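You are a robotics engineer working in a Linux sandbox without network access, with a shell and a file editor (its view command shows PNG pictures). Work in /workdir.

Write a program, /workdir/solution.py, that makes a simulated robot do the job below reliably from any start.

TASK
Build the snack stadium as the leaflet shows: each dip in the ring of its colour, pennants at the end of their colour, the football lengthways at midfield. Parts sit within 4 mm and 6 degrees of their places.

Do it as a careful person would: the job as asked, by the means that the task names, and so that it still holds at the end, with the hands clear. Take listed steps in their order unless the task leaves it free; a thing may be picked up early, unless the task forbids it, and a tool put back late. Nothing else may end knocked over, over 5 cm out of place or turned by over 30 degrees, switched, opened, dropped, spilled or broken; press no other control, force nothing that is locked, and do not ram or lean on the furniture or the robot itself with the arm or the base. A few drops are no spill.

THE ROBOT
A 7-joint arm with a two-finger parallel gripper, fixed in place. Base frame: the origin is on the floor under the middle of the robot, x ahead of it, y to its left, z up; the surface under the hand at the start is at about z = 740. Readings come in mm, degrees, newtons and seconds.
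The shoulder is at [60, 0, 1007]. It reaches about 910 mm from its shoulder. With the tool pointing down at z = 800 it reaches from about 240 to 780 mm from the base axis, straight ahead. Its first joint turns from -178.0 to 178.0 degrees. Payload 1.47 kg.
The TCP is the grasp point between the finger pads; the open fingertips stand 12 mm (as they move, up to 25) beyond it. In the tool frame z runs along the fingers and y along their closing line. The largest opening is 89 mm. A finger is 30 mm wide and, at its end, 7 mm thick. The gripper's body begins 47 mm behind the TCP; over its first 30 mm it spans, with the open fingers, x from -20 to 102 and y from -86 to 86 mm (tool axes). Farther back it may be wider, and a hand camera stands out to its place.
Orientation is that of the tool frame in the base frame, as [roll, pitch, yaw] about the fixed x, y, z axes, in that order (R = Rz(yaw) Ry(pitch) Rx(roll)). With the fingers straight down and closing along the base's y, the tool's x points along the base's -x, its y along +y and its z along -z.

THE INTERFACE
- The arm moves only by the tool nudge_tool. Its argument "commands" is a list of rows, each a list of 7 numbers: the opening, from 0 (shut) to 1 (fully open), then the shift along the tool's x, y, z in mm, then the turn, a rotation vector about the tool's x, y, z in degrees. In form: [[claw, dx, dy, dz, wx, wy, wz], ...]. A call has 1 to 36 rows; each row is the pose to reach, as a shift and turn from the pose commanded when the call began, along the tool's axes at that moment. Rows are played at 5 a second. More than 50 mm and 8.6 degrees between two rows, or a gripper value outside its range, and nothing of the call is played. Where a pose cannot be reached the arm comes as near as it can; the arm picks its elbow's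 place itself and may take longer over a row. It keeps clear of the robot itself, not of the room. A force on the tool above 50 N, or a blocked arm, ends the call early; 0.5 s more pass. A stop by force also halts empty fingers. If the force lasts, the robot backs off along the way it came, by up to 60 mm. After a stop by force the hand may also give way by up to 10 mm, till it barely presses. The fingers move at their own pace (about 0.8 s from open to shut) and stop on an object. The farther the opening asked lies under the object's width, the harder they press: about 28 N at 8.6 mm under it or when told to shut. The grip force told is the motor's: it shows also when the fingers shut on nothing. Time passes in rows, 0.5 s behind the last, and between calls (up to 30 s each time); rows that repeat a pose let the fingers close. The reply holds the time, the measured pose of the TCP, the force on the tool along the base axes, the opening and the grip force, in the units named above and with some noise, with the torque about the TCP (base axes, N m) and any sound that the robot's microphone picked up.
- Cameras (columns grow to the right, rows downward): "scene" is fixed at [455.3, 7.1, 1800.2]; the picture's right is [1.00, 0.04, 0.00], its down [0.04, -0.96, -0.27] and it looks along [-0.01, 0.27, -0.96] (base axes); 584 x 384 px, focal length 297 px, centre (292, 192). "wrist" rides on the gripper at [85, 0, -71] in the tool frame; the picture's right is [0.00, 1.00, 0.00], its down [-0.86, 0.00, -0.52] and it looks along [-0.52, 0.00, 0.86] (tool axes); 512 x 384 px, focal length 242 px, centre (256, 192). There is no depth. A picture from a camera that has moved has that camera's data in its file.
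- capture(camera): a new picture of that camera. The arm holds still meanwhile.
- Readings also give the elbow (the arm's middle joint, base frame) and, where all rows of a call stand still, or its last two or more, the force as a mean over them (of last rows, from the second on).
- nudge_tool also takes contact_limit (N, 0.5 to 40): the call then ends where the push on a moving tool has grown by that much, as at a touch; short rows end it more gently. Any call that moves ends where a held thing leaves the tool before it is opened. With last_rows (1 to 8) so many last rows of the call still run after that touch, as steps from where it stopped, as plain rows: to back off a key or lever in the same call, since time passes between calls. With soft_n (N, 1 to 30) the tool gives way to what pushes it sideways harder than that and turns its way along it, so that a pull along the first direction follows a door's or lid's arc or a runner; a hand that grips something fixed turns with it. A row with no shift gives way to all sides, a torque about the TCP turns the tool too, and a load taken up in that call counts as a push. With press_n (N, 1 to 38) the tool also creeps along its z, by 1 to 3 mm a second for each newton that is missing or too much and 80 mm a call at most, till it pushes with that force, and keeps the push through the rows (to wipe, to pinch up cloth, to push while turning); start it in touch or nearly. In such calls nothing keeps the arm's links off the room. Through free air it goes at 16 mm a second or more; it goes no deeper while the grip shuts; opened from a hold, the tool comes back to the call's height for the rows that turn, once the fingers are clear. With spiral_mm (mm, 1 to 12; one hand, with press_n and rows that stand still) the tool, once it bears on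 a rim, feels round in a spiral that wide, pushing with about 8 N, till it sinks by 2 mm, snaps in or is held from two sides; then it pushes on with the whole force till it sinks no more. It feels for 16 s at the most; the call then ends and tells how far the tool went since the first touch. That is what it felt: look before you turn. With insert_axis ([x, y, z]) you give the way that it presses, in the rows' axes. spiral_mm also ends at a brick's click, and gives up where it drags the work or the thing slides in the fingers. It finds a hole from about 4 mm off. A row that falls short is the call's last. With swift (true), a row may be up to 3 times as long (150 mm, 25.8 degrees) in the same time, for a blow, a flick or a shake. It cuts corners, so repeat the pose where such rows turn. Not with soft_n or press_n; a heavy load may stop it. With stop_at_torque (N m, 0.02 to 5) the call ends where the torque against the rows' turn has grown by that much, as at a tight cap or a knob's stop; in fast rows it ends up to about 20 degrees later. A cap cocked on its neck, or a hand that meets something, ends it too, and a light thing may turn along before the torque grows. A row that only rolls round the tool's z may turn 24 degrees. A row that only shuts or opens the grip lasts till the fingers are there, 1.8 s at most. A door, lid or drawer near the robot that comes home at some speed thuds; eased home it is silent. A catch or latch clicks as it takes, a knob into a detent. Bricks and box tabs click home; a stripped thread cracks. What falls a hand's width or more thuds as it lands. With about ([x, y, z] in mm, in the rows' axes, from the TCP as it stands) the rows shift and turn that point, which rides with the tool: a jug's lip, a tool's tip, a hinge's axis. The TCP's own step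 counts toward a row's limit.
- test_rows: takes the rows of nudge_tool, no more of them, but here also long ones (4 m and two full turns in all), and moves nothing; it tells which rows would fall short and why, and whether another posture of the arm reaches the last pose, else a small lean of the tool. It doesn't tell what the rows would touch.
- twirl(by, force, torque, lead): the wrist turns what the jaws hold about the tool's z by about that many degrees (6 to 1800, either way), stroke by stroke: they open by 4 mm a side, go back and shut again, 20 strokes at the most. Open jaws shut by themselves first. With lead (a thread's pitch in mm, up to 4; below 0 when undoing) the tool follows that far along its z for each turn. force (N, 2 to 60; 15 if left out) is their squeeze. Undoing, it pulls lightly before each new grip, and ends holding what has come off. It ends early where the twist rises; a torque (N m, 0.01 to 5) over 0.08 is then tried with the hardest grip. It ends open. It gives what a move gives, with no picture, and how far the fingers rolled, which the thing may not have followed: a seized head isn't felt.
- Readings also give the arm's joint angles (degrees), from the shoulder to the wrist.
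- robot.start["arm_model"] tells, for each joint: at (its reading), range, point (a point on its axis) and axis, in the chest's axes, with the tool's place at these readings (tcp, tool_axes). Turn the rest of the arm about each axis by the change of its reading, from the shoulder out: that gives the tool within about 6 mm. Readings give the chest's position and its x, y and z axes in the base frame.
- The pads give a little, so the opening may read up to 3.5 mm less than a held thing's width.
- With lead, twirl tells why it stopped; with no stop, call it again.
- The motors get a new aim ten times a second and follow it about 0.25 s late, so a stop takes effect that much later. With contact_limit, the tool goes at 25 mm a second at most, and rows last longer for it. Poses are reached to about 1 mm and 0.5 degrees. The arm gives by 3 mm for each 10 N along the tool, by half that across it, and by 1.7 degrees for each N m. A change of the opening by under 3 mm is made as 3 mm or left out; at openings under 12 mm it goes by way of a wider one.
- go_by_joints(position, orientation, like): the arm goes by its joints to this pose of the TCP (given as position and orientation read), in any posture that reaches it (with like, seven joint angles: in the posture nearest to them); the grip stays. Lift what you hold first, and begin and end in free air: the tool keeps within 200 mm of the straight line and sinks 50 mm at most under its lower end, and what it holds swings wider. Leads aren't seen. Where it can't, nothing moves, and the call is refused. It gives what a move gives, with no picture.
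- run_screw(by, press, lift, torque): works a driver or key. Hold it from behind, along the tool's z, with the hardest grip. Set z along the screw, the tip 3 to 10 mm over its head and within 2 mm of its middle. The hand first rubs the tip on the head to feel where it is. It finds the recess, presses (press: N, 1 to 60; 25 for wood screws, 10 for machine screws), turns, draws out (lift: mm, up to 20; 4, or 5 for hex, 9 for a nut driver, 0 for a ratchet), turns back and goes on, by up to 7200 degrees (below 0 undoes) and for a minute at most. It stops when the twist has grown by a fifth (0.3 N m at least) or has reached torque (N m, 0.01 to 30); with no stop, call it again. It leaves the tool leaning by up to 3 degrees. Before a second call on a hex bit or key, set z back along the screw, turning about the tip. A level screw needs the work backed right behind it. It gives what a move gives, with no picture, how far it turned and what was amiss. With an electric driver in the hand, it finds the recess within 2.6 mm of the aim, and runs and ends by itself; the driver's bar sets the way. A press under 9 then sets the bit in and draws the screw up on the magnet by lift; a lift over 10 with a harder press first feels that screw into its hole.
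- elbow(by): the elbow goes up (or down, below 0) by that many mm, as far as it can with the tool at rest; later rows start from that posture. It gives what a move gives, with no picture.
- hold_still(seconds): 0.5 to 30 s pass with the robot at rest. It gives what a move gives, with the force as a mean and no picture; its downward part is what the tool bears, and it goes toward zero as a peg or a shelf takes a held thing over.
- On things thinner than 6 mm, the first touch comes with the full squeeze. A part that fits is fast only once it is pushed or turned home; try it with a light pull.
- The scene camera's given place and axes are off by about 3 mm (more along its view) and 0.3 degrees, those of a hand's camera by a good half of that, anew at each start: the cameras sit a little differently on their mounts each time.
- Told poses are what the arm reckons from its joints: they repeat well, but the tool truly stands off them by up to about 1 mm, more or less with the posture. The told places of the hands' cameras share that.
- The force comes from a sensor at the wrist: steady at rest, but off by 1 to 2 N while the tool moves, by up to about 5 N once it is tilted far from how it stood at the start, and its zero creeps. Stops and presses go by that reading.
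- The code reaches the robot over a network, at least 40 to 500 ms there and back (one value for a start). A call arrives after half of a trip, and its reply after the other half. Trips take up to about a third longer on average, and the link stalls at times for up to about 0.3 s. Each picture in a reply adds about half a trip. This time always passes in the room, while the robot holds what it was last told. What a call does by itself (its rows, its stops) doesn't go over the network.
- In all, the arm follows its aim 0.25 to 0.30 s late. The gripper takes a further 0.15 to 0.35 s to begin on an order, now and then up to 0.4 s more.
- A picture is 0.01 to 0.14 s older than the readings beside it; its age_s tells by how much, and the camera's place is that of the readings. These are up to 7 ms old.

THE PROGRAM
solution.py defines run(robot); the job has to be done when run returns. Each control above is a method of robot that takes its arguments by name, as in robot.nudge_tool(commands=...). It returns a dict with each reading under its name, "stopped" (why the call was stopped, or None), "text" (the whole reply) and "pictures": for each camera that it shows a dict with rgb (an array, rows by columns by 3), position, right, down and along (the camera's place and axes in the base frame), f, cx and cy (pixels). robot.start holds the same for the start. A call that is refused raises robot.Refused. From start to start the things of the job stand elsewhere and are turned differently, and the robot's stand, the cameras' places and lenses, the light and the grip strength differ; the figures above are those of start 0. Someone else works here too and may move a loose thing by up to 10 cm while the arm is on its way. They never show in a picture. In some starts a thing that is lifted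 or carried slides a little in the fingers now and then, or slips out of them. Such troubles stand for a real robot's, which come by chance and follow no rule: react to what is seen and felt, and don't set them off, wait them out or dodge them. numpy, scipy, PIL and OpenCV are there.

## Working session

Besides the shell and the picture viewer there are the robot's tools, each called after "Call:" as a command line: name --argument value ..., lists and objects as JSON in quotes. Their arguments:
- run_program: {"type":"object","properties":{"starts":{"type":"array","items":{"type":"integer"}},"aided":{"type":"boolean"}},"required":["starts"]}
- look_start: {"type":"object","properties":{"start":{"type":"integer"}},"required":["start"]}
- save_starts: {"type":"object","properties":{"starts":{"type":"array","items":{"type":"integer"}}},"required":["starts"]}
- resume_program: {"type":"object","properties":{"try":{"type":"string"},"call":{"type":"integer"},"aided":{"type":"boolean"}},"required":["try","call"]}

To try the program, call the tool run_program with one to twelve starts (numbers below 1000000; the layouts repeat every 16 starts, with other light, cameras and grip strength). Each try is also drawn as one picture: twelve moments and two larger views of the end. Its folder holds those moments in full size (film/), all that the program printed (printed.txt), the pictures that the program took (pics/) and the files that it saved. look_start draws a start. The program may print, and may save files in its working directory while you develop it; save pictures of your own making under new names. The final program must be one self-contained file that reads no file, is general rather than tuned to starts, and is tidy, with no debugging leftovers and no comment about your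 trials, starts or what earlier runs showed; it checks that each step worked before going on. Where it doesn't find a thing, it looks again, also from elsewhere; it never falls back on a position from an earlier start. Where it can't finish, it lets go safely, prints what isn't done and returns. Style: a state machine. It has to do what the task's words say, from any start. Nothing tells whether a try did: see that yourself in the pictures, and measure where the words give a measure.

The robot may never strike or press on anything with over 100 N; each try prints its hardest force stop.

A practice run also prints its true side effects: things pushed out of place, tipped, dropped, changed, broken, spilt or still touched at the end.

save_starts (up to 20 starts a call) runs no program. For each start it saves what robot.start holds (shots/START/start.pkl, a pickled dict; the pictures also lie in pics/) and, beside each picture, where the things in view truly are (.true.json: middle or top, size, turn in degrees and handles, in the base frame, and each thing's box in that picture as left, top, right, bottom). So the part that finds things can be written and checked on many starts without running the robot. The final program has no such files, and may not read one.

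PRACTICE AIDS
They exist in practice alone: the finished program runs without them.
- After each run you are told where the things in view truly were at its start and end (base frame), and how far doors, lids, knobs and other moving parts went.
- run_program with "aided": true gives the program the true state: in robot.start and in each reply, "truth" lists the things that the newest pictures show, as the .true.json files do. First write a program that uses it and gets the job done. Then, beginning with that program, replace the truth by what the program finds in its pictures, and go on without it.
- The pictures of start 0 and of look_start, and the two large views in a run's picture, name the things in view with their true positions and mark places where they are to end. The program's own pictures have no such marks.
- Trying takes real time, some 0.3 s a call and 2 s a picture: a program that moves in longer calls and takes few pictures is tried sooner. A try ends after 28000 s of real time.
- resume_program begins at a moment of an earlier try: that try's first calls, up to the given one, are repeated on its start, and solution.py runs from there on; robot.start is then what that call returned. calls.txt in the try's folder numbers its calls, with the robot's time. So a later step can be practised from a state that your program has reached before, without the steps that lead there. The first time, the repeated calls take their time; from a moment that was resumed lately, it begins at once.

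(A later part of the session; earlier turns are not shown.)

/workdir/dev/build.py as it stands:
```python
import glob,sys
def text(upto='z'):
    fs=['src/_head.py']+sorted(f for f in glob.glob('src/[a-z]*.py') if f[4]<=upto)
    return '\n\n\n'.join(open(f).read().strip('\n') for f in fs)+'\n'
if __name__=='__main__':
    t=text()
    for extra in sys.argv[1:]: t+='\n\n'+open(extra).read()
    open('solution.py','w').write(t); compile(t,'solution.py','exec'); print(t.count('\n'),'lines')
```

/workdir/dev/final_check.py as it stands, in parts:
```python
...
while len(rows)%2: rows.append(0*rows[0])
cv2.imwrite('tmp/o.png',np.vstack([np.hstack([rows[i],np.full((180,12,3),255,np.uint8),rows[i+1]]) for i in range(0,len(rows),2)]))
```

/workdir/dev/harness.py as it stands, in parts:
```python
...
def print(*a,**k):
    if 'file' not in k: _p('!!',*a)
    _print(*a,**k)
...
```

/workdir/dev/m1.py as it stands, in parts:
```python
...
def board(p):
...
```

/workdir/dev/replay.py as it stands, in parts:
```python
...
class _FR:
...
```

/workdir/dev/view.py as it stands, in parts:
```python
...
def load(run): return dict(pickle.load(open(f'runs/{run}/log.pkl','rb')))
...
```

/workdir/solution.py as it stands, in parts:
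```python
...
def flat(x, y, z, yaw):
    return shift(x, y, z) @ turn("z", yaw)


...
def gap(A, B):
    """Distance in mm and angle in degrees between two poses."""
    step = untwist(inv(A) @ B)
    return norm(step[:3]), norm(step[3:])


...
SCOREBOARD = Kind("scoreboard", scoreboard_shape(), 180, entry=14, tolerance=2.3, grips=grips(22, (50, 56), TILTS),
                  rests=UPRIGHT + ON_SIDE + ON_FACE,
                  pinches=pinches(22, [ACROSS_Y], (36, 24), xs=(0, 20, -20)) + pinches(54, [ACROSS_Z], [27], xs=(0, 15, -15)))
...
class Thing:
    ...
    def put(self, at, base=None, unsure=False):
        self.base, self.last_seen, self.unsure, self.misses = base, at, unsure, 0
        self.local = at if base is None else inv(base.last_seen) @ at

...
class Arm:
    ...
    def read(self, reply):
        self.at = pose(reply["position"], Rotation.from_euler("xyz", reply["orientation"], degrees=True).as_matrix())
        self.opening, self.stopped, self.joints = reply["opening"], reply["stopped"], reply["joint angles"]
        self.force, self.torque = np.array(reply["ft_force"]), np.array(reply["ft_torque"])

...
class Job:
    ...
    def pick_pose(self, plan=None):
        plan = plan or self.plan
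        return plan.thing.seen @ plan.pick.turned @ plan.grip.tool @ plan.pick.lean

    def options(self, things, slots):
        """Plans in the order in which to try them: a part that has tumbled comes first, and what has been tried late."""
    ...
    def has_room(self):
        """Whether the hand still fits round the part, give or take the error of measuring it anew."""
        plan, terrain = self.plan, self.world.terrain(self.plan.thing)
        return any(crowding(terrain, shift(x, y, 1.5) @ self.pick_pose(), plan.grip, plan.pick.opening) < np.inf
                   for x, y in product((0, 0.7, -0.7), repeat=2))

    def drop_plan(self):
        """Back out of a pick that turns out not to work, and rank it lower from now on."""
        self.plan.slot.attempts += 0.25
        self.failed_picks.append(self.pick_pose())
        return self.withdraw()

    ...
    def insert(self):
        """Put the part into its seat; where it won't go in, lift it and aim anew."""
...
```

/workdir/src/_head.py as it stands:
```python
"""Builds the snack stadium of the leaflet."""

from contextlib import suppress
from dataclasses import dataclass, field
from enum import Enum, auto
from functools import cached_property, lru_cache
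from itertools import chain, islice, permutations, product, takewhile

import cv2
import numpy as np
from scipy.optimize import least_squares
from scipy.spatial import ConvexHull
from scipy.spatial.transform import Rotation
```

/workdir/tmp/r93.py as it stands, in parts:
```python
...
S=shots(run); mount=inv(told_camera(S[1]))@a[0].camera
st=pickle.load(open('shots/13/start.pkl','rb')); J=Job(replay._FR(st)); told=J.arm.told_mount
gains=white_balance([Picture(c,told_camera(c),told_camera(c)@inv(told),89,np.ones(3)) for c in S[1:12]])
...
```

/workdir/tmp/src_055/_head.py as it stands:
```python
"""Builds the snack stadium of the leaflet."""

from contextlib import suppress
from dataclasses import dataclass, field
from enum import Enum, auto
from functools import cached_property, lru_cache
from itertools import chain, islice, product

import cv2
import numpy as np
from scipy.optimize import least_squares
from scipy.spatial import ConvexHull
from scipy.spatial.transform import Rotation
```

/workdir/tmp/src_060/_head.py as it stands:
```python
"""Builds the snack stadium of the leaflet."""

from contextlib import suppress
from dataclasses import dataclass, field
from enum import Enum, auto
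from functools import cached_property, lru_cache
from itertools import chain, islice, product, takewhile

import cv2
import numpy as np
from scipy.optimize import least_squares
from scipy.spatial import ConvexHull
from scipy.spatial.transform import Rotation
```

View /workdir/tmp/sheet.png

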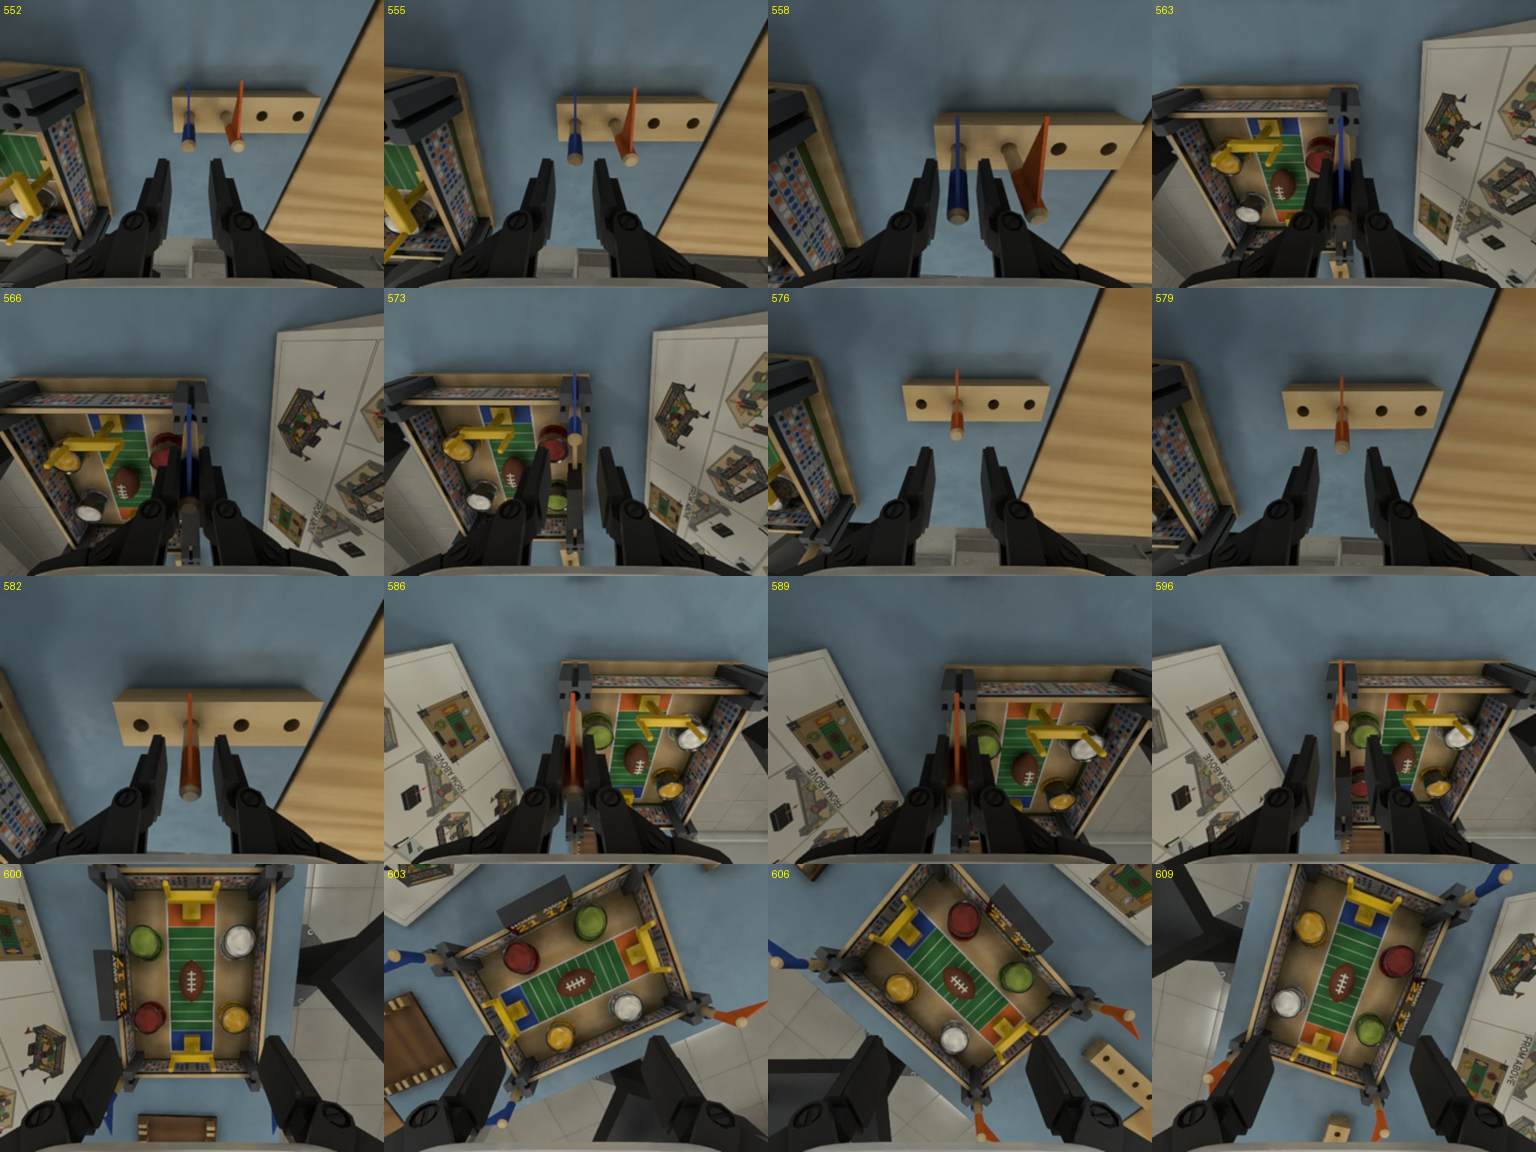

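```bash
cd /workdir; python dev/build.py; python -m pyflakes solution.py 2>&1 | head; python -c "import ast;ast.parse(open('solution.py').read())"; cp solution.py tmp/clean_061.py; diff tmp/clean_060.py solution.py
```

```text
2306 lines
python3.13: No module named pyflakes
7c7
< from itertools import chain, islice, product, takewhile
---
> from itertools import chain, islice, permutations, product, takewhile
1131c1131
<         sweeps = {}
---
>         sweeps, walls = {}, [thing for thing in things if thing.kind in WALLS]
1150,1152c1150,1174
<                     self.footprints.append(apply(at, kind.shape.corners[kind.shape.corners[:, 2] < 3] if kind not in WALLS else [(0, 0, 0)]))
<                     if kind in WALLS and len(self.rack) < 4:
<                         self.rack.append((RACK_BAY, self.level(at)))
---
>                     self.footprints += [apply(at, kind.shape.corners[kind.shape.corners[:, 2] < 3])] * (kind not in WALLS)
>             if walls and kind is walls[-1].kind:
>                 self.sort_walls(walls, pictures)
> 
>     def sort_walls(self, walls, pictures):
>         """Settle which of the walls just found are the long ones, and where they end: either length fits a stretch of the other."""
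>         def stretches(wall):
>             """For each length: how much the edges speak for its best place along this wall, and that place."""
>             others = self.bodies(wall)
>             bar = min(0.55, 0.7 * fit(wall.shape, wall.at, pictures, ON_TABLE, others, reaches=[1.5]).support)
>             for kind in dict.fromkeys(other.kind for other in walls):
>                 fits = (fit(kind.shape, wall.at @ shift(x, 0, 0), pictures, ON_TABLE, others, reaches=[1.5]) for x in range(-80, 81, 8))
>                 yield kind, max((((found.support - bar) * found.count, found.at) for found in fits), key=lambda pair: pair[0])
> 
>         standing = [wall for wall in walls if wall.at is not None]
>         places = [dict(stretches(wall)) for wall in standing]
>         order = max(permutations(walls, len(places)), key=lambda order: sum(place[wall.kind][0] for wall, place in zip(order, places)))
>         for wall in standing:
>             wall.lose()
>         for wall, place in zip(order, places):
>             wall.put(place[wall.kind][1])
>         for wall in order:
>             wall.put(self.level(self.measure(wall, wall.at, pictures)[0].at, wall.kind.stands))
>             self.footprints.append(wall.at[None, :3, 3])
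>             self.rack += [(RACK_BAY, self.level(wall.at))] * (len(self.rack) < 4)
2045,2047c2067,2068
<                 if crowding(world.terrain(plan.thing), raised(self.pick_pose(), 0.5), plan.grip, plan.pick.opening) == np.inf:
<                     plan.slot.attempts += 0.25
<                     return self.withdraw()
---
>                 if not self.has_room():
>                     return self.drop_plan()
2050,2053c2071,2083
<         if distance > 4 or angle > 5:
<             plan.slot.attempts += 0.25
<             return self.withdraw()
<         return State.GRASP
---
>         return self.drop_plan() if distance > 4 or angle > 5 else State.GRASP
> 
>     def has_room(self):
>         """Whether the hand still fits round the part, give or take the error of measuring it anew."""
>         plan, terrain = self.plan, self.world.terrain(self.plan.thing)
>         return any(crowding(terrain, shift(x, y, 1.5) @ self.pick_pose(), plan.grip, plan.pick.opening) < np.inf
>                    for x, y in product((0, 0.7, -0.7), repeat=2))
> 
>     def drop_plan(self):
>         """Back out of a pick that turns out not to work, and rank it lower from now on."""
>         self.plan.slot.attempts += 0.25
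>         self.failed_picks.append(self.pick_pose())
>         return self.withdraw()
```

```bash
cd /workdir; cat > tmp/q.py <<'E'
import sys; sys.path.insert(0,'dev')
import replay
from replay import *
J=Job(replay._FR(pickle.load(open('shots/13/start.pkl','rb')))); W=J.world
W.board.put(flat(350,329,740,-50)); sb=next(t for t in W.things if t.kind is SCOREBOARD); sb.put(flat(587,107,740,-46))
J.plan=next(J.options([sb],[s for s in J.slots if s.kind is SCOREBOARD])); print(J.has_room(), J.drop_plan(), len(J.failed_picks), J.plan.slot.attempts)
p=J.pick_pose(); J.plan=next(J.options([sb],[s for s in J.slots if s.kind is SCOREBOARD])); print(gap(p,J.pick_pose()))
E
python tmp/q.py; cmp solution.py tmp/clean_061.py
```

```text
True State.CHOOSE 1 0.25
(np.float64(8.038873388460929e-14), np.float64(180.0))
```

Call:
run_program --starts '[94,95,96,97,98,99,100,101,102,103,104,105]' --aided false

```text
start 94: the program ran to its end; ended at 1280 s after 526 calls; force stops 0; side effects: none; picture: runs/061_start94/film.png
truly, at the start (base frame, mm): stadium field middle [312.0, 387.0, 761.0], turned -44.0 degrees; corner tower middle [69.0, 448.0, 778.0], turned -39.0 degrees; corner tower middle [263.0, 652.0, 778.0], turned -3.0 degrees; corner tower middle [143.0, 522.0, 778.0], turned 124.0 degrees; corner tower middle [387.0, 572.0, 778.0], turned -18.0 degrees; long stadium wall middle [99.0, 569.0, 777.0], turned 40.0 degrees; long stadium wall middle [74.0, 600.0, 777.0], turned 40.0 degrees; short stadium wall middle [48.0, 631.0, 777.0], turned 40.0 degrees; short stadium wall middle [23.0, 662.0, 777.0], turned 40.0 degrees; salsa dip middle [429.0, 188.0, 758.0], turned -102.0 degrees; guacamole dip middle [380.0, 116.0, 758.0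], turned 75.0 degrees; queso dip middle [502.0, 113.0, 758.0], turned -35.0 degrees; sour cream dip middle [441.0, 58.0, 758.0], turned -32.0 degrees; goal post middle [800.0, 261.0, 792.0], turned -178.0 degrees; goal post middle [554.0, 248.0, 792.0], turned -129.0 degrees; scoreboard middle [605.0, 161.0, 767.0], turned -45.0 degrees
truly, at the end (base frame, mm): stadium field middle [312.0, 387.0, 761.0], turned -44.0 degrees; corner tower middle [343.0, 204.0, 789.0], turned -44.0 degrees; corner tower middle [128.0, 412.0, 789.0], turned -45.0 degrees; corner tower middle [281.0, 570.0, 789.0], turned 46.0 degrees; corner tower middle [496.0, 362.0, 789.0], turned -44.0 degrees; long stadium wall middle [236.0, 307.0, 781.0], turned 136.0 degrees; long stadium wall middle [389.0, 465.0, 781.0], turned 136.0 degrees; short stadium wall middle [204.0, 490.0, 781.0], turned 46.0 degrees; short stadium wall middle [419.0, 283.0, 781.0], turned 46.0 degrees; salsa dip middle [319.0, 484.0, 770.0], turned -21.0 degrees; guacamole dip middle [408.0, 398.0, 770.0], turned 95.0 degrees; queso dip middle [217.0, 377.0, 770.0], turned -2.0 degrees; sour cream dip middle [306.0, 291.0, 770.0], turned 17.0 degrees; goal post middle [231.0, 465.0, 804.0], turned -45.0 degrees; goal post middle [393.0, 308.0, 804.0], turned -44.0 degrees; scoreboard middle [388.0, 466.0, 823.0], turned 136.0 degrees
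The snack stadium is built.

start 95: the program ran to its end; ended at 1295 s after 583 calls; force stops 0; side effects: none; picture: runs/061_start95/film.png
truly, at the start (base frame, mm): stadium field middle [425.0, 90.0, 761.0], turned -90.0 degrees; corner tower middle [626.0, 303.0, 778.0], turned -103.0 degrees; corner tower middle [310.0, 331.0, 778.0], turned -12.0 degrees; corner tower middle [447.0, 311.0, 778.0], turned -86.0 degrees; corner tower middle [616.0, 189.0, 778.0], turned 162.0 degrees; long stadium wall middle [484.0, 385.0, 777.0], turned 1.0 degrees; long stadium wall middle [483.0, 425.0, 777.0], turned 1.0 degrees; short stadium wall middle [483.0, 465.0, 777.0], turned 1.0 degrees; short stadium wall middle [482.0, 505.0, 777.0], turned 1.0 degrees; salsa dip middle [408.0, -150.0, 758.0], turned -163.0 degrees; queso dip middle [385.0, -235.0, 758.0], turned -76.0 degrees; sour cream dip middle [277.0, -262.0, 758.0], turned -92.0 degrees; goal post middle [253.0, 21.0, 792.0], turned 159.0 degrees; goal post middle [642.0, 27.0, 792.0], turned 118.0 degrees; scoreboard middle [496.0, -158.0, 767.0], turned -93.0 degrees; blue pennant middle [595.0, -160.0, 791.0], turned -5.0 degrees
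truly, at the end (base frame, mm): stadium field middle [425.0, 90.0, 761.0], turned -90.0 degrees; corner tower middle [315.0, 240.0, 789.0], turned -90.0 degrees; corner tower middle [535.0, -60.0, 789.0], turned -90.0 degrees; corner tower middle [315.0, -60.0, 789.0], turned -90.0 degrees; corner tower middle [535.0, 240.0, 789.0], turned 180.0 degrees; long stadium wall middle [314.0, 90.0, 781.0], turned 90.0 degrees; long stadium wall middle [535.0, 89.0, 781.0], turned 90.0 degrees; short stadium wall middle [424.0, -59.0, 781.0], turned 0.0 degrees; short stadium wall middle [424.0, 240.0, 781.0], turned 0.0 degrees; salsa dip middle [500.0, 152.0, 770.0], turned -122.0 degrees; guacamole dip middle [500.0, 28.0, 770.0], turned -43.0 degrees; queso dip middle [352.0, 152.0, 770.0], turned -5.0 degrees; sour cream dip middle [352.0, 28.0, 770.0], turned -21.0 degrees; goal post middle [425.0, 203.0, 804.0], turned 90.0 degrees; goal post middle [425.0, -23.0, 804.0], turned 90.0 degrees; scoreboard middle [534.0, 90.0, 823.0], turned -90.0 degrees
The snack stadium is built.

start 96: the program ran to its end; ended at 1153 s after 526 calls; force stops 0; side effects: none; picture: runs/061_start96/film.png
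truly, at the start (base frame, mm): stadium field middle [363.0, 322.0, 761.0], turned -45.0 degrees; corner tower middle [128.0, 437.0, 778.0], turned -80.0 degrees; corner tower middle [226.0, 529.0, 778.0], turned -32.0 degrees; corner tower middle [502.0, 532.0, 778.0], turned 21.0 degrees; corner tower middle [356.0, 610.0, 778.0], turned -23.0 degrees; long stadium wall middle [174.0, 572.0, 777.0], turned 41.0 degrees; long stadium wall middle [148.0, 602.0, 777.0], turned 41.0 degrees; short stadium wall middle [121.0, 632.0, 777.0], turned 41.0 degrees; short stadium wall middle [95.0, 662.0, 777.0], turned 41.0 degrees; salsa dip middle [512.0, 170.0, 758.0], turned -45.0 degrees; guacamole dip middle [463.0, 105.0, 758.0], turned -74.0 degrees; queso dip middle [604.0, 77.0, 758.0], turned -42.0 degrees; sour cream dip middle [508.0, 19.0, 758.0], turned -41.0 degrees; goal post middle [765.0, 302.0, 792.0], turned -16.0 degrees; goal post middle [617.0, 332.0, 792.0], turned -180.0 degrees; scoreboard middle [617.0, 151.0, 767.0], turned 131.0 degrees
truly, at the end (base frame, mm): stadium field middle [363.0, 322.0, 761.0], turned -45.0 degrees; corner tower middle [334.0, 506.0, 789.0], turned -135.0 degrees; corner tower middle [547.0, 295.0, 789.0], turned -44.0 degrees; corner tower middle [179.0, 349.0, 789.0], turned 45.0 degrees; corner tower middle [393.0, 138.0, 789.0], turned -45.0 degrees; long stadium wall middle [286.0, 243.0, 781.0], turned 135.0 degrees; long stadium wall middle [441.0, 400.0, 781.0], turned 135.0 degrees; short stadium wall middle [256.0, 427.0, 781.0], turned 45.0 degrees; short stadium wall middle [470.0, 216.0, 781.0], turned 45.0 degrees; salsa dip middle [371.0, 419.0, 770.0], turned 50.0 degrees; guacamole dip middle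 [460.0, 332.0, 770.0], turned -125.0 degrees; queso dip middle [267.0, 313.0, 770.0], turned -35.0 degrees; sour cream dip middle [355.0, 227.0, 770.0], turned -19.0 degrees; goal post middle [283.0, 402.0, 804.0], turned -44.0 degrees; goal post middle [443.0, 243.0, 804.0], turned 135.0 degrees; scoreboard middle [439.0, 401.0, 823.0], turned -44.0 degrees
The snack stadium is built.

start 97: the program ran to its end; ended at 1075 s after 524 calls; force stops 0; side effects: none; picture: runs/061_start97/film.png
truly, at the start (base frame, mm): stadium field middle [419.0, 416.0, 761.0], turned -43.0 degrees; corner tower middle [162.0, 469.0, 778.0], turned 151.0 degrees; corner tower middle [233.0, 534.0, 778.0], turned -55.0 degrees; corner tower middle [382.0, 707.0, 778.0], turned 101.0 degrees; corner tower middle [296.0, 608.0, 778.0], turned -174.0 degrees; long stadium wall middle [203.0, 601.0, 777.0], turned 45.0 degrees; long stadium wall middle [175.0, 629.0, 777.0], turned 45.0 degrees; short stadium wall middle [147.0, 658.0, 777.0], turned 45.0 degrees; short stadium wall middle [119.0, 686.0, 777.0], turned 45.0 degrees; salsa dip middle [521.0, 202.0, 758.0], turned 132.0 degrees; guacamole dip middle [484.0, 136.0, 758.0], turned -151.0 degrees; queso dip middle [597.0, 155.0, 758.0], turned 128.0 degrees; sour cream dip middle [560.0, 87.0, 758.0], turned -62.0 degrees; goal post middle [636.0, 465.0, 792.0], turned -45.0 degrees; goal post middle [709.0, 372.0, 792.0], turned 91.0 degrees; scoreboard middle [653.0, 181.0, 767.0], turned -47.0 degrees
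truly, at the end (base frame, mm): stadium field middle [419.0, 416.0, 761.0], turned -43.0 degrees; corner tower middle [454.0, 233.0, 789.0], turned 137.0 degrees; corner tower middle [604.0, 394.0, 789.0], turned -42.0 degrees; corner tower middle [384.0, 598.0, 789.0], turned 47.0 degrees; corner tower middle [234.0, 437.0, 789.0], turned 137.0 degrees; long stadium wall middle [344.0, 335.0, 781.0], turned 137.0 degrees; long stadium wall middle [494.0, 496.0, 781.0], turned 137.0 degrees; short stadium wall middle [529.0, 313.0, 781.0], turned 47.0 degrees; short stadium wall middle [309.0, 518.0, 781.0], turned 47.0 degrees; salsa dip middle [425.0, 513.0, 770.0], turned -160.0 degrees; guacamole dip middle [515.0, 429.0, 770.0], turned -131.0 degrees; queso dip middle [324.0, 404.0, 770.0], turned 162.0 degrees; sour cream dip middle [415.0, 320.0, 770.0], turned -25.0 degrees; goal post middle [502.0, 339.0, 804.0], turned -43.0 degrees; goal post middle [336.0, 493.0, 804.0], turned 137.0 degrees; scoreboard middle [494.0, 496.0, 823.0], turned 137.0 degrees
The snack stadium is built.

start 98: the program ran to its end; ended at 1552 s after 745 calls; force stops 0; side effects: none; picture: runs/061_start98/film.png
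truly, at the start (base frame, mm): stadium field middle [378.0, 293.0, 761.0], turned -45.0 degrees; corner tower middle [114.0, 342.0, 778.0], turned -26.0 degrees; corner tower middle [186.0, 409.0, 778.0], turned -151.0 degrees; corner tower middle [322.0, 619.0, 778.0], turned 30.0 degrees; corner tower middle [391.0, 576.0, 778.0], turned 78.0 degrees; long stadium wall middle [169.0, 474.0, 777.0], turned 46.0 degrees; long stadium wall middle [140.0, 502.0, 777.0], turned 46.0 degrees; short stadium wall middle [112.0, 530.0, 777.0], turned 46.0 degrees; short stadium wall middle [83.0, 558.0, 777.0], turned 46.0 degrees; salsa dip middle [528.0, 123.0, 758.0], turned -40.0 degrees; guacamole dip middle [444.0, 42.0, 758.0], turned -32.0 degrees; queso dip middle [599.0, 84.0, 758.0], turned -53.0 degrees; sour cream dip middle [524.0, -14.0, 758.0], turned -19.0 degrees; goal post middle [599.0, 215.0, 792.0], turned 154.0 degrees; goal post middle [584.0, 373.0, 792.0], turned 4.0 degrees; scoreboard middle [782.0, 156.0, 767.0], turned -48.0 degrees
truly, at the end (base frame, mm): stadium field middle [378.0, 294.0, 761.0], turned -45.0 degrees; corner tower middle [406.0, 110.0, 789.0], turned -134.0 degrees; corner tower middle [194.0, 322.0, 789.0], turned -135.0 degrees; corner tower middle [350.0, 478.0, 789.0], turned 45.0 degrees; corner tower middle [562.0, 265.0, 789.0], turned 45.0 degrees; long stadium wall middle [301.0, 215.0, 781.0], turned -45.0 degrees; long stadium wall middle [455.0, 372.0, 781.0], turned -45.0 degrees; short stadium wall middle [272.0, 399.0, 781.0], turned 45.0 degrees; short stadium wall middle [484.0, 187.0, 781.0], turned 45.0 degrees; salsa dip middle [388.0, 390.0, 770.0], turned 10.0 degrees; guacamole dip middle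 [475.0, 303.0, 770.0], turned 3.0 degrees; queso dip middle [283.0, 286.0, 770.0], turned 10.0 degrees; sour cream dip middle [370.0, 198.0, 770.0], turned 34.0 degrees; goal post middle [458.0, 214.0, 804.0], turned 135.0 degrees; goal post middle [298.0, 373.0, 804.0], turned -45.0 degrees; scoreboard middle [456.0, 371.0, 823.0], turned -45.0 degrees
Interrupted in CARRY: stopped in row 8: the held thing left the tool; the commanded pose is now the measured one
The snack stadium is built.

start 99: the program ran to its end; ended at 1123 s after 559 calls; force stops 0; side effects: none; picture: runs/061_start99/film.png
truly, at the start (base frame, mm): stadium field middle [343.0, 400.0, 761.0], turned -45.0 degrees; corner tower middle [87.0, 438.0, 778.0], turned -43.0 degrees; corner tower middle [169.0, 546.0, 778.0], turned -145.0 degrees; corner tower middle [128.0, 483.0, 778.0], turned 111.0 degrees; corner tower middle [222.0, 590.0, 778.0], turned -7.0 degrees; long stadium wall middle [151.0, 636.0, 777.0], turned 43.0 degrees; long stadium wall middle [124.0, 666.0, 777.0], turned 43.0 degrees; short stadium wall middle [97.0, 695.0, 777.0], turned 43.0 degrees; short stadium wall middle [70.0, 725.0, 777.0], turned 43.0 degrees; salsa dip middle [477.0, 202.0, 758.0], turned -45.0 degrees; guacamole dip middle [417.0, 154.0, 758.0], turned 160.0 degrees; queso dip middle [528.0, 151.0, 758.0], turned -46.0 degrees; sour cream dip middle [460.0, 90.0, 758.0], turned 51.0 degrees; goal post middle [526.0, 461.0, 792.0], turned 32.0 degrees; goal post middle [598.0, 335.0, 792.0], turned -59.0 degrees; scoreboard middle [533.0, 246.0, 767.0], turned -30.0 degrees
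truly, at the end (base frame, mm): stadium field middle [343.0, 400.0, 761.0], turned -45.0 degrees; corner tower middle [527.0, 371.0, 789.0], turned -45.0 degrees; corner tower middle [371.0, 215.0, 789.0], turned -135.0 degrees; corner tower middle [159.0, 428.0, 789.0], turned 45.0 degrees; corner tower middle [315.0, 583.0, 789.0], turned -45.0 degrees; long stadium wall middle [265.0, 321.0, 781.0], turned 135.0 degrees; long stadium wall middle [421.0, 477.0, 781.0], turned 135.0 degrees; short stadium wall middle [237.0, 505.0, 781.0], turned 45.0 degrees; short stadium wall middle [449.0, 293.0, 781.0], turned 45.0 degrees; salsa dip middle [352.0, 496.0, 770.0], turned -18.0 degrees; guacamole dip middle [439.0, 408.0, 770.0], turned 159.0 degrees; queso dip middle [247.0, 391.0, 770.0], turned 73.0 degrees; sour cream dip middle [335.0, 304.0, 770.0], turned 108.0 degrees; goal post middle [263.0, 479.0, 804.0], turned -45.0 degrees; goal post middle [423.0, 319.0, 804.0], turned -45.0 degrees; scoreboard middle [420.0, 478.0, 823.0], turned 135.0 degrees
The snack stadium is built.

start 100: the program ran to its end; ended at 1263 s after 524 calls; force stops 0; side effects: none; picture: runs/061_start100/film.png
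truly, at the start (base frame, mm): stadium field middle [427.0, -68.0, 761.0], turned -89.0 degrees; corner tower middle [304.0, 145.0, 778.0], turned -96.0 degrees; corner tower middle [598.0, 215.0, 778.0], turned -97.0 degrees; corner tower middle [428.0, 189.0, 778.0], turned -147.0 degrees; corner tower middle [617.0, -38.0, 778.0], turned -159.0 degrees; long stadium wall middle [417.0, 249.0, 777.0], turned 0.0 degrees; long stadium wall middle [417.0, 289.0, 777.0], turned 0.0 degrees; short stadium wall middle [417.0, 329.0, 777.0], turned 0.0 degrees; short stadium wall middle [417.0, 369.0, 777.0], turned 0.0 degrees; salsa dip middle [436.0, -287.0, 758.0], turned -92.0 degrees; guacamole dip middle [319.0, -289.0, 758.0], turned 93.0 degrees; queso dip middle [383.0, -360.0, 758.0], turned -92.0 degrees; sour cream dip middle [292.0, -372.0, 758.0], turned 10.0 degrees; goal post middle [628.0, -376.0, 792.0], turned -146.0 degrees; goal post middle [600.0, -252.0, 792.0], turned 156.0 degrees; scoreboard middle [449.0, -391.0, 767.0], turned -85.0 degrees
truly, at the end (base frame, mm): stadium field middle [427.0, -68.0, 761.0], turned -89.0 degrees; corner tower middle [315.0, 81.0, 789.0], turned -89.0 degrees; corner tower middle [540.0, -216.0, 789.0], turned -89.0 degrees; corner tower middle [319.0, -219.0, 789.0], turned -89.0 degrees; corner tower middle [535.0, 84.0, 789.0], turned -179.0 degrees; long stadium wall middle [317.0, -69.0, 781.0], turned -89.0 degrees; long stadium wall middle [537.0, -66.0, 781.0], turned -89.0 degrees; short stadium wall middle [424.0, 82.0, 781.0], turned 1.0 degrees; short stadium wall middle [428.0, -218.0, 781.0], turned 1.0 degrees; salsa dip middle [501.0, -5.0, 770.0], turned -10.0 degrees; guacamole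 dip middle [503.0, -129.0, 770.0], turned 158.0 degrees; queso dip middle [353.0, -7.0, 770.0], turned -56.0 degrees; sour cream dip middle [355.0, -131.0, 770.0], turned 45.0 degrees; goal post middle [428.0, -180.0, 804.0], turned -90.0 degrees; goal post middle [425.0, 45.0, 804.0], turned -89.0 degrees; scoreboard middle [537.0, -66.0, 823.0], turned 91.0 degrees
The snack stadium is built.

start 101: the program ran to its end; ended at 1120 s after 525 calls; force stops 0; side effects: none; picture: runs/061_start101/film.png
truly, at the start (base frame, mm): stadium field middle [308.0, 364.0, 761.0], turned -45.0 degrees; corner tower middle [44.0, 457.0, 778.0], turned 93.0 degrees; corner tower middle [115.0, 489.0, 778.0], turned -43.0 degrees; corner tower middle [220.0, 574.0, 778.0], turned 120.0 degrees; corner tower middle [345.0, 587.0, 778.0], turned -77.0 degrees; long stadium wall middle [143.0, 632.0, 777.0], turned 43.0 degrees; long stadium wall middle [116.0, 661.0, 777.0], turned 43.0 degrees; short stadium wall middle [89.0, 690.0, 777.0], turned 43.0 degrees; short stadium wall middle [61.0, 719.0, 777.0], turned 43.0 degrees; salsa dip middle [458.0, 193.0, 758.0], turned 21.0 degrees; guacamole dip middle [381.0, 133.0, 758.0], turned -35.0 degrees; queso dip middle [558.0, 133.0, 758.0], turned 38.0 degrees; sour cream dip middle [495.0, 82.0, 758.0], turned -75.0 degrees; goal post middle [449.0, 485.0, 792.0], turned 10.0 degrees; goal post middle [569.0, 371.0, 792.0], turned 137.0 degrees; scoreboard middle [655.0, 80.0, 767.0], turned -30.0 degrees
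truly, at the end (base frame, mm): stadium field middle [308.0, 364.0, 761.0], turned -45.0 degrees; corner tower middle [336.0, 180.0, 789.0], turned 45.0 degrees; corner tower middle [491.0, 336.0, 789.0], turned -46.0 degrees; corner tower middle [279.0, 548.0, 789.0], turned 135.0 degrees; corner tower middle [124.0, 392.0, 789.0], turned -48.0 degrees; long stadium wall middle [230.0, 286.0, 781.0], turned 135.0 degrees; long stadium wall middle [386.0, 442.0, 781.0], turned 135.0 degrees; short stadium wall middle [202.0, 470.0, 781.0], turned 45.0 degrees; short stadium wall middle [413.0, 258.0, 781.0], turned 45.0 degrees; salsa dip middle [317.0, 461.0, 770.0], turned 87.0 degrees; guacamole dip middle [404.0, 373.0, 770.0], turned 34.0 degrees; queso dip middle [212.0, 356.0, 770.0], turned 104.0 degrees; sour cream dip middle [299.0, 268.0, 770.0], turned -36.0 degrees; goal post middle [228.0, 444.0, 804.0], turned -45.0 degrees; goal post middle [387.0, 284.0, 804.0], turned 135.0 degrees; scoreboard middle [385.0, 442.0, 823.0], turned 135.0 degrees
The snack stadium is built.

start 102: the program ran to its end; ended at 1204 s after 548 calls; force stops 0; side effects: none; picture: runs/061_start102/film.png
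truly, at the start (base frame, mm): stadium field middle [449.0, 364.0, 761.0], turned -45.0 degrees; corner tower middle [54.0, 574.0, 778.0], turned 52.0 degrees; corner tower middle [257.0, 483.0, 778.0], turned 130.0 degrees; corner tower middle [494.0, 610.0, 778.0], turned 171.0 degrees; corner tower middle [330.0, 554.0, 778.0], turned 1.0 degrees; long stadium wall middle [256.0, 572.0, 777.0], turned 42.0 degrees; long stadium wall middle [229.0, 601.0, 777.0], turned 42.0 degrees; short stadium wall middle [202.0, 631.0, 777.0], turned 42.0 degrees; short stadium wall middle [175.0, 660.0, 777.0], turned 42.0 degrees; salsa dip middle [602.0, 172.0, 758.0], turned -44.0 degrees; guacamole dip middle [456.0, 92.0, 758.0], turned -74.0 degrees; queso dip middle [642.0, 99.0, 758.0], turned -32.0 degrees; sour cream dip middle [548.0, 65.0, 758.0], turned -49.0 degrees; goal post middle [831.0, 299.0, 792.0], turned 158.0 degrees; goal post middle [679.0, 306.0, 792.0], turned 136.0 degrees; scoreboard middle [665.0, 186.0, 767.0], turned -46.0 degrees
truly, at the end (base frame, mm): stadium field middle [449.0, 364.0, 761.0], turned -45.0 degrees; corner tower middle [477.0, 180.0, 789.0], turned 45.0 degrees; corner tower middle [265.0, 392.0, 789.0], turned 133.0 degrees; corner tower middle [633.0, 336.0, 789.0], turned 135.0 degrees; corner tower middle [421.0, 548.0, 789.0], turned -45.0 degrees; long stadium wall middle [371.0, 286.0, 781.0], turned -45.0 degrees; long stadium wall middle [526.0, 443.0, 781.0], turned -45.0 degrees; short stadium wall middle [554.0, 258.0, 781.0], turned 45.0 degrees; short stadium wall middle [343.0, 470.0, 781.0], turned 45.0 degrees; salsa dip middle [458.0, 461.0, 770.0], turned -47.0 degrees; guacamole dip middle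 [546.0, 374.0, 770.0], turned -49.0 degrees; queso dip middle [354.0, 355.0, 770.0], turned -51.0 degrees; sour cream dip middle [440.0, 268.0, 770.0], turned -23.0 degrees; goal post middle [529.0, 284.0, 804.0], turned 134.0 degrees; goal post middle [369.0, 444.0, 804.0], turned 135.0 degrees; scoreboard middle [526.0, 443.0, 823.0], turned -45.0 degrees
The snack stadium is built.

start 103: the program ran to its end; ended at 1291 s after 529 calls; force stops 0; side effects: none; picture: runs/061_start103/film.png
truly, at the start (base frame, mm): stadium field middle [548.0, 92.0, 761.0], turned -170.0 degrees; corner tower middle [436.0, 324.0, 778.0], turned -58.0 degrees; corner tower middle [621.0, 301.0, 778.0], turned 41.0 degrees; corner tower middle [512.0, 290.0, 778.0], turned -115.0 degrees; corner tower middle [383.0, 419.0, 778.0], turned 138.0 degrees; long stadium wall middle [566.0, 375.0, 777.0], turned 2.0 degrees; long stadium wall middle [564.0, 415.0, 777.0], turned 2.0 degrees; short stadium wall middle [563.0, 455.0, 777.0], turned 2.0 degrees; short stadium wall middle [561.0, 495.0, 777.0], turned 2.0 degrees; salsa dip middle [487.0, -128.0, 758.0], turned -76.0 degrees; guacamole dip middle [394.0, -122.0, 758.0], turned 0.0 degrees; queso dip middle [493.0, -260.0, 758.0], turned -105.0 degrees; sour cream dip middle [414.0, -238.0, 758.0], turned -162.0 degrees; goal post middle [604.0, -107.0, 792.0], turned -98.0 degrees; goal post middle [690.0, -150.0, 792.0], turned -43.0 degrees; scoreboard middle [829.0, -184.0, 767.0], turned 179.0 degrees
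truly, at the end (base frame, mm): stadium field middle [548.0, 92.0, 761.0], turned -170.0 degrees; corner tower middle [381.0, 174.0, 789.0], turned -171.0 degrees; corner tower middle [715.0, 11.0, 789.0], turned 10.0 degrees; corner tower middle [420.0, -42.0, 789.0], turned -170.0 degrees; corner tower middle [677.0, 227.0, 789.0], turned 10.0 degrees; long stadium wall middle [567.0, -15.0, 781.0], turned 10.0 degrees; long stadium wall middle [528.0, 200.0, 781.0], turned 10.0 degrees; short stadium wall middle [696.0, 119.0, 781.0], turned 100.0 degrees; short stadium wall middle [400.0, 67.0, 781.0], turned 100.0 degrees; salsa dip middle [623.0, 31.0, 770.0], turned -51.0 degrees; guacamole dip middle [501.0, 8.0, 770.0], turned 11.0 degrees; queso dip middle [597.0, 176.0, 770.0], turned -139.0 degrees; sour cream dip middle [475.0, 155.0, 770.0], turned -105.0 degrees; goal post middle [437.0, 73.0, 804.0], turned 10.0 degrees; goal post middle [659.0, 113.0, 804.0], turned 10.0 degrees; scoreboard middle [567.0, -16.0, 823.0], turned -170.0 degrees
The snack stadium is built.

start 104: the program ran to its end; ended at 1407 s after 601 calls; force stops 0; side effects: none; picture: runs/061_start104/film.png
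truly, at the start (base frame, mm): stadium field middle [335.0, 340.0, 761.0], turned -41.0 degrees; corner tower middle [91.0, 405.0, 778.0], turned 97.0 degrees; corner tower middle [166.0, 481.0, 778.0], turned -52.0 degrees; corner tower middle [360.0, 594.0, 778.0], turned -94.0 degrees; corner tower middle [469.0, 486.0, 778.0], turned 100.0 degrees; long stadium wall middle [161.0, 568.0, 777.0], turned 37.0 degrees; long stadium wall middle [137.0, 600.0, 777.0], turned 37.0 degrees; short stadium wall middle [113.0, 632.0, 777.0], turned 37.0 degrees; short stadium wall middle [89.0, 664.0, 777.0], turned 37.0 degrees; salsa dip middle [501.0, 160.0, 758.0], turned 105.0 degrees; guacamole dip middle [400.0, 61.0, 758.0], turned -74.0 degrees; queso dip middle [545.0, 74.0, 758.0], turned -44.0 degrees; sour cream dip middle [455.0, -3.0, 758.0], turned -127.0 degrees; goal post middle [567.0, 244.0, 792.0], turned 5.0 degrees; goal post middle [658.0, 321.0, 792.0], turned -82.0 degrees; scoreboard middle [627.0, 153.0, 767.0], turned -59.0 degrees
truly, at the end (base frame, mm): stadium field middle [334.0, 339.0, 761.0], turned -42.0 degrees; corner tower middle [519.0, 321.0, 789.0], turned 46.0 degrees; corner tower middle [372.0, 157.0, 789.0], turned -42.0 degrees; corner tower middle [149.0, 357.0, 789.0], turned -133.0 degrees; corner tower middle [295.0, 521.0, 789.0], turned 138.0 degrees; long stadium wall middle [260.0, 257.0, 781.0], turned 138.0 degrees; long stadium wall middle [407.0, 421.0, 781.0], turned 138.0 degrees; short stadium wall middle [444.0, 239.0, 781.0], turned 48.0 degrees; short stadium wall middle [222.0, 438.0, 781.0], turned 48.0 degrees; salsa dip middle [338.0, 436.0, 770.0], turned 167.0 degrees; guacamole dip middle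 [430.0, 354.0, 770.0], turned -40.0 degrees; queso dip middle [239.0, 326.0, 770.0], turned 18.0 degrees; sour cream dip middle [331.0, 243.0, 770.0], turned -82.0 degrees; goal post middle [417.0, 264.0, 804.0], turned -42.0 degrees; goal post middle [249.0, 414.0, 804.0], turned -42.0 degrees; scoreboard middle [406.0, 421.0, 823.0], turned 138.0 degrees
Interrupted in CARRY: stopped in row 20: the held thing left the tool; the commanded pose is now the measured one
The snack stadium is built.

start 105: the program ran to its end; ended at 1871 s after 687 calls; force stops 0; side effects: none; picture: runs/061_start105/film.png
truly, at the start (base frame, mm): stadium field middle [405.0, 21.0, 761.0], turned -90.0 degrees; corner tower middle [320.0, 259.0, 778.0], turned -164.0 degrees; corner tower middle [410.0, 261.0, 778.0], turned 5.0 degrees; corner tower middle [665.0, 293.0, 778.0], turned -77.0 degrees; corner tower middle [573.0, 236.0, 778.0], turned -124.0 degrees; long stadium wall middle [395.0, 335.0, 777.0], turned -10.0 degrees; long stadium wall middle [401.0, 375.0, 777.0], turned -10.0 degrees; short stadium wall middle [408.0, 414.0, 777.0], turned -10.0 degrees; short stadium wall middle [415.0, 453.0, 777.0], turned -10.0 degrees; salsa dip middle [376.0, -197.0, 758.0], turned -96.0 degrees; guacamole dip middle [303.0, -193.0, 758.0], turned -87.0 degrees; queso dip middle [383.0, -267.0, 758.0], turned -1.0 degrees; sour cream dip middle [277.0, -282.0, 758.0], turned -95.0 degrees; goal post middle [591.0, -41.0, 792.0], turned 113.0 degrees; goal post middle [619.0, -267.0, 792.0], turned 80.0 degrees; scoreboard middle [598.0, -137.0, 767.0], turned -91.0 degrees
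truly, at the end (base frame, mm): stadium field middle [405.0, 20.0, 761.0], turned -90.0 degrees; corner tower middle [516.0, -129.0, 789.0], turned 179.0 degrees; corner tower middle [296.0, -130.0, 789.0], turned 0.0 degrees; corner tower middle [294.0, 170.0, 789.0], turned -92.0 degrees; corner tower middle [514.0, 171.0, 789.0], turned -180.0 degrees; long stadium wall middle [515.0, 21.0, 781.0], turned 90.0 degrees; long stadium wall middle [295.0, 19.0, 781.0], turned 90.0 degrees; short stadium wall middle [404.0, 170.0, 781.0], turned 0.0 degrees; short stadium wall middle [405.0, -130.0, 781.0], turned 0.0 degrees; salsa dip middle [479.0, 83.0, 770.0], turned -34.0 degrees; guacamole dip middle [480.0, -41.0, 770.0], turned -78.0 degrees; queso dip middle [332.0, 82.0, 770.0], turned 93.0 degrees; sour cream dip middle [332.0, -42.0, 770.0], turned -66.0 degrees; goal post middle [404.0, 133.0, 804.0], turned 90.0 degrees; goal post middle [406.0, -92.0, 804.0], turned 90.0 degrees; scoreboard middle [515.0, 21.0, 823.0], turned 91.0 degrees
Interrupted in CARRY: stopped in row 10: the held thing left the tool; the commanded pose is now the measured one
The snack stadium is built.
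```

```bash
cd /workdir; cmp solution.py tmp/clean_061.py && cmp solution.py runs/061_start105/solution.py && echo same
sed "s#tmp/o.png#tmp/o_b.png#" dev/final_check.py > tmp/final_check_b.py
(timeout 280 python dev/final_check.py 061 94 95 96 97 98 99 2>&1 | grep -v gains > tmp/fc_a.txt & (sleep 3; timeout 280 python tmp/final_check_b.py 061 100 101 102 103 104 105 2>&1 | grep -v gains > tmp/fc_b.txt); wait); cat tmp/fc_a.txt tmp/fc_b.txt; cat dev/ends.py | head -30
```

```text
same
061_start94 ball blob x 1.4 y 0.5 yaw -0.1 | fo 1.4 z0.4 0.6deg s0.98 | bl 0.6 z1.4 0.1deg s0.81 | or 0.7 z1.5 0.4deg s0.87 | or 0.2 z1.5 0.4deg s0.81 | bl 1.7 z0.5 0.5deg s0.81
061_start95 ball blob x 0.3 y 0.6 yaw -1.9 | fo 0.6 z0.8 1.9deg s0.91 | bl 0.4 z-1.3 4.7deg s0.45 | or 1.2 z3.9 4.7deg s0.70 | or 0.4 z3.7 1.2deg s0.77 | bl 1.0 z-0.7 9.8DEG!! s0.51
061_start96 ball blob x 1.3 y 0.4 yaw -0.2 | fo 1.2 z0.6 0.6deg s0.96 | bl 1.9 z1.2 0.7deg s0.79 | or 2.0 z1.7 1.1deg s0.73 | or 2.7 z0.9 1.8deg s0.76 | bl 2.7 z1.0 1.8deg s0.74
061_start97 ball blob x 1.6 y 0.5 yaw -0.9 | fo 1.4 z0.7 0.8deg s0.96 | bl 0.5 z1.4 0.3deg s0.84 | or 0.4 z1.3 0.7deg s0.91 | or 1.0 z0.9 2.7deg s0.80 | bl 1.6 z1.1 1.1deg s0.83
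061_start98 ball blob x -0.8 y 1.2 yaw -1.6 | fo 1.3 z0.7 0.8deg s0.95 | bl 1.6 z1.6 0.6deg s0.82 | or 0.5 z1.7 1.2deg s0.90 | or 0.5 z1.5 1.5deg s0.79 | bl 0.6 z2.7 0.6deg s0.78
061_start99 ball blob x 1.2 y 0.8 yaw 0.6 | fo 1.4 z0.8 0.9deg s0.96 | bl 0.5 z2.0 1.1deg s0.89 | or 1.4 z2.2 0.2deg s0.91 | or 0.5 z0.9 0.6deg s0.82 | bl 0.2 z1.7 1.1deg s0.82
061_start100 ball blob x -1.1 y -0.3 yaw 0.4 | fo 1.2 z0.6 0.7deg s0.98 | bl 0.2 z1.0 0.4deg s0.88 | or 0.5 z1.9 0.4deg s0.85 | or 0.9 z0.4 0.4deg s0.82 | bl 0.7 z2.5 1.1deg s0.83
061_start101 ball blob x 2.3 y -0.1 yaw -0.3 | fo 2.2 z0.5 0.8deg s0.99 | bl 0.5 z1.8 0.4deg s0.83 | or 0.5 z1.7 0.4deg s0.83 | or 0.5 z2.0 1.5deg s0.83 | bl 0.5 z1.3 0.3deg s0.84
061_start102 ball blob x -1.6 y 0.1 yaw -0.9 | fo 1.5 z0.9 0.1deg s0.94 | bl 0.9 z3.4 1.1deg s0.74 | or 1.9 z2.7 1.4deg s0.75 | or 1.5 z2.4 1.8deg s0.75 | bl 0.8 z3.3 1.2deg s0.79
061_start103 ball blob x 0.6 y -0.1 yaw 0.8 | fo 0.5 z0.6 0.2deg s0.96 | bl 0.6 z2.5 0.5deg s0.89 | or 0.1 z1.8 0.7deg s0.84 | or 0.9 z3.5 2.0deg s0.83 | bl 1.0 z1.0 0.7deg s0.86
061_start104 ball blob x 1.2 y 0.4 yaw -0.1 | fo 1.1 z0.6 0.4deg s0.96 | bl 1.1 z0.8 0.5deg s0.78 | or 0.7 z1.5 1.5deg s0.79 | or 1.3 z1.3 0.3deg s0.75 | bl 0.9 z1.5 1.4deg s0.72
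061_start105 ball blob x 1.6 y 0.9 yaw -0.7 | fo 1.8 z0.5 0.9deg s0.95 | bl 0.6 z0.4 0.9deg s0.87 | or 0.9 z0.1 0.9deg s0.88 | or 1.2 z-0.1 0.3deg s0.82 | bl 0.1 z1.2 1.0deg s0.85
"""contact sheet of the end state: per run, a plan view made from the last inspection pictures + the scene end picture"""
import sys,glob,json; import cv2,numpy as np
tiles=[]
for r in sorted(glob.glob('runs/'+sys.argv[1]+'*'),key=lambda r:int(r.split('start')[1])):
    if len(sys.argv)>2 and r.split('start')[1] not in sys.argv[2:]: continue
    fs=sorted(glob.glob(r+'/pics/*_wrist.png'),key=lambda f:int(f.split('/')[-1].split('_')[0]))
    im=cv2.imread(fs[-2])[:300,56:456]; cv2.putText(im,r.split('start')[1],(4,20),0,.7,(255,0,255),2); tiles.append(im)
while len(tiles)%4: tiles.append(0*tiles[0])
cv2.imwrite('tmp/o.png',np.vstack([np.hstack(tiles[i:i+4]) for i in range(0,len(tiles),4)]))
```

```bash
cd /workdir; cmp solution.py runs/061_start105/solution.py && echo same
```

```text
same
```

View /workdir/tmp/o.png

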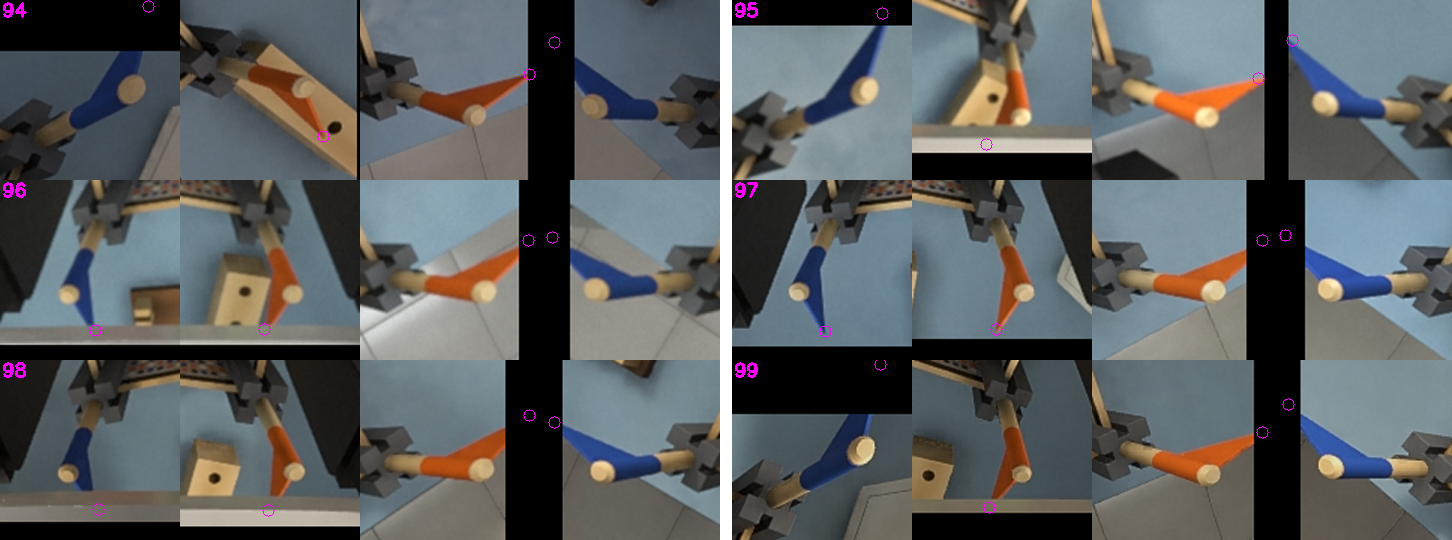

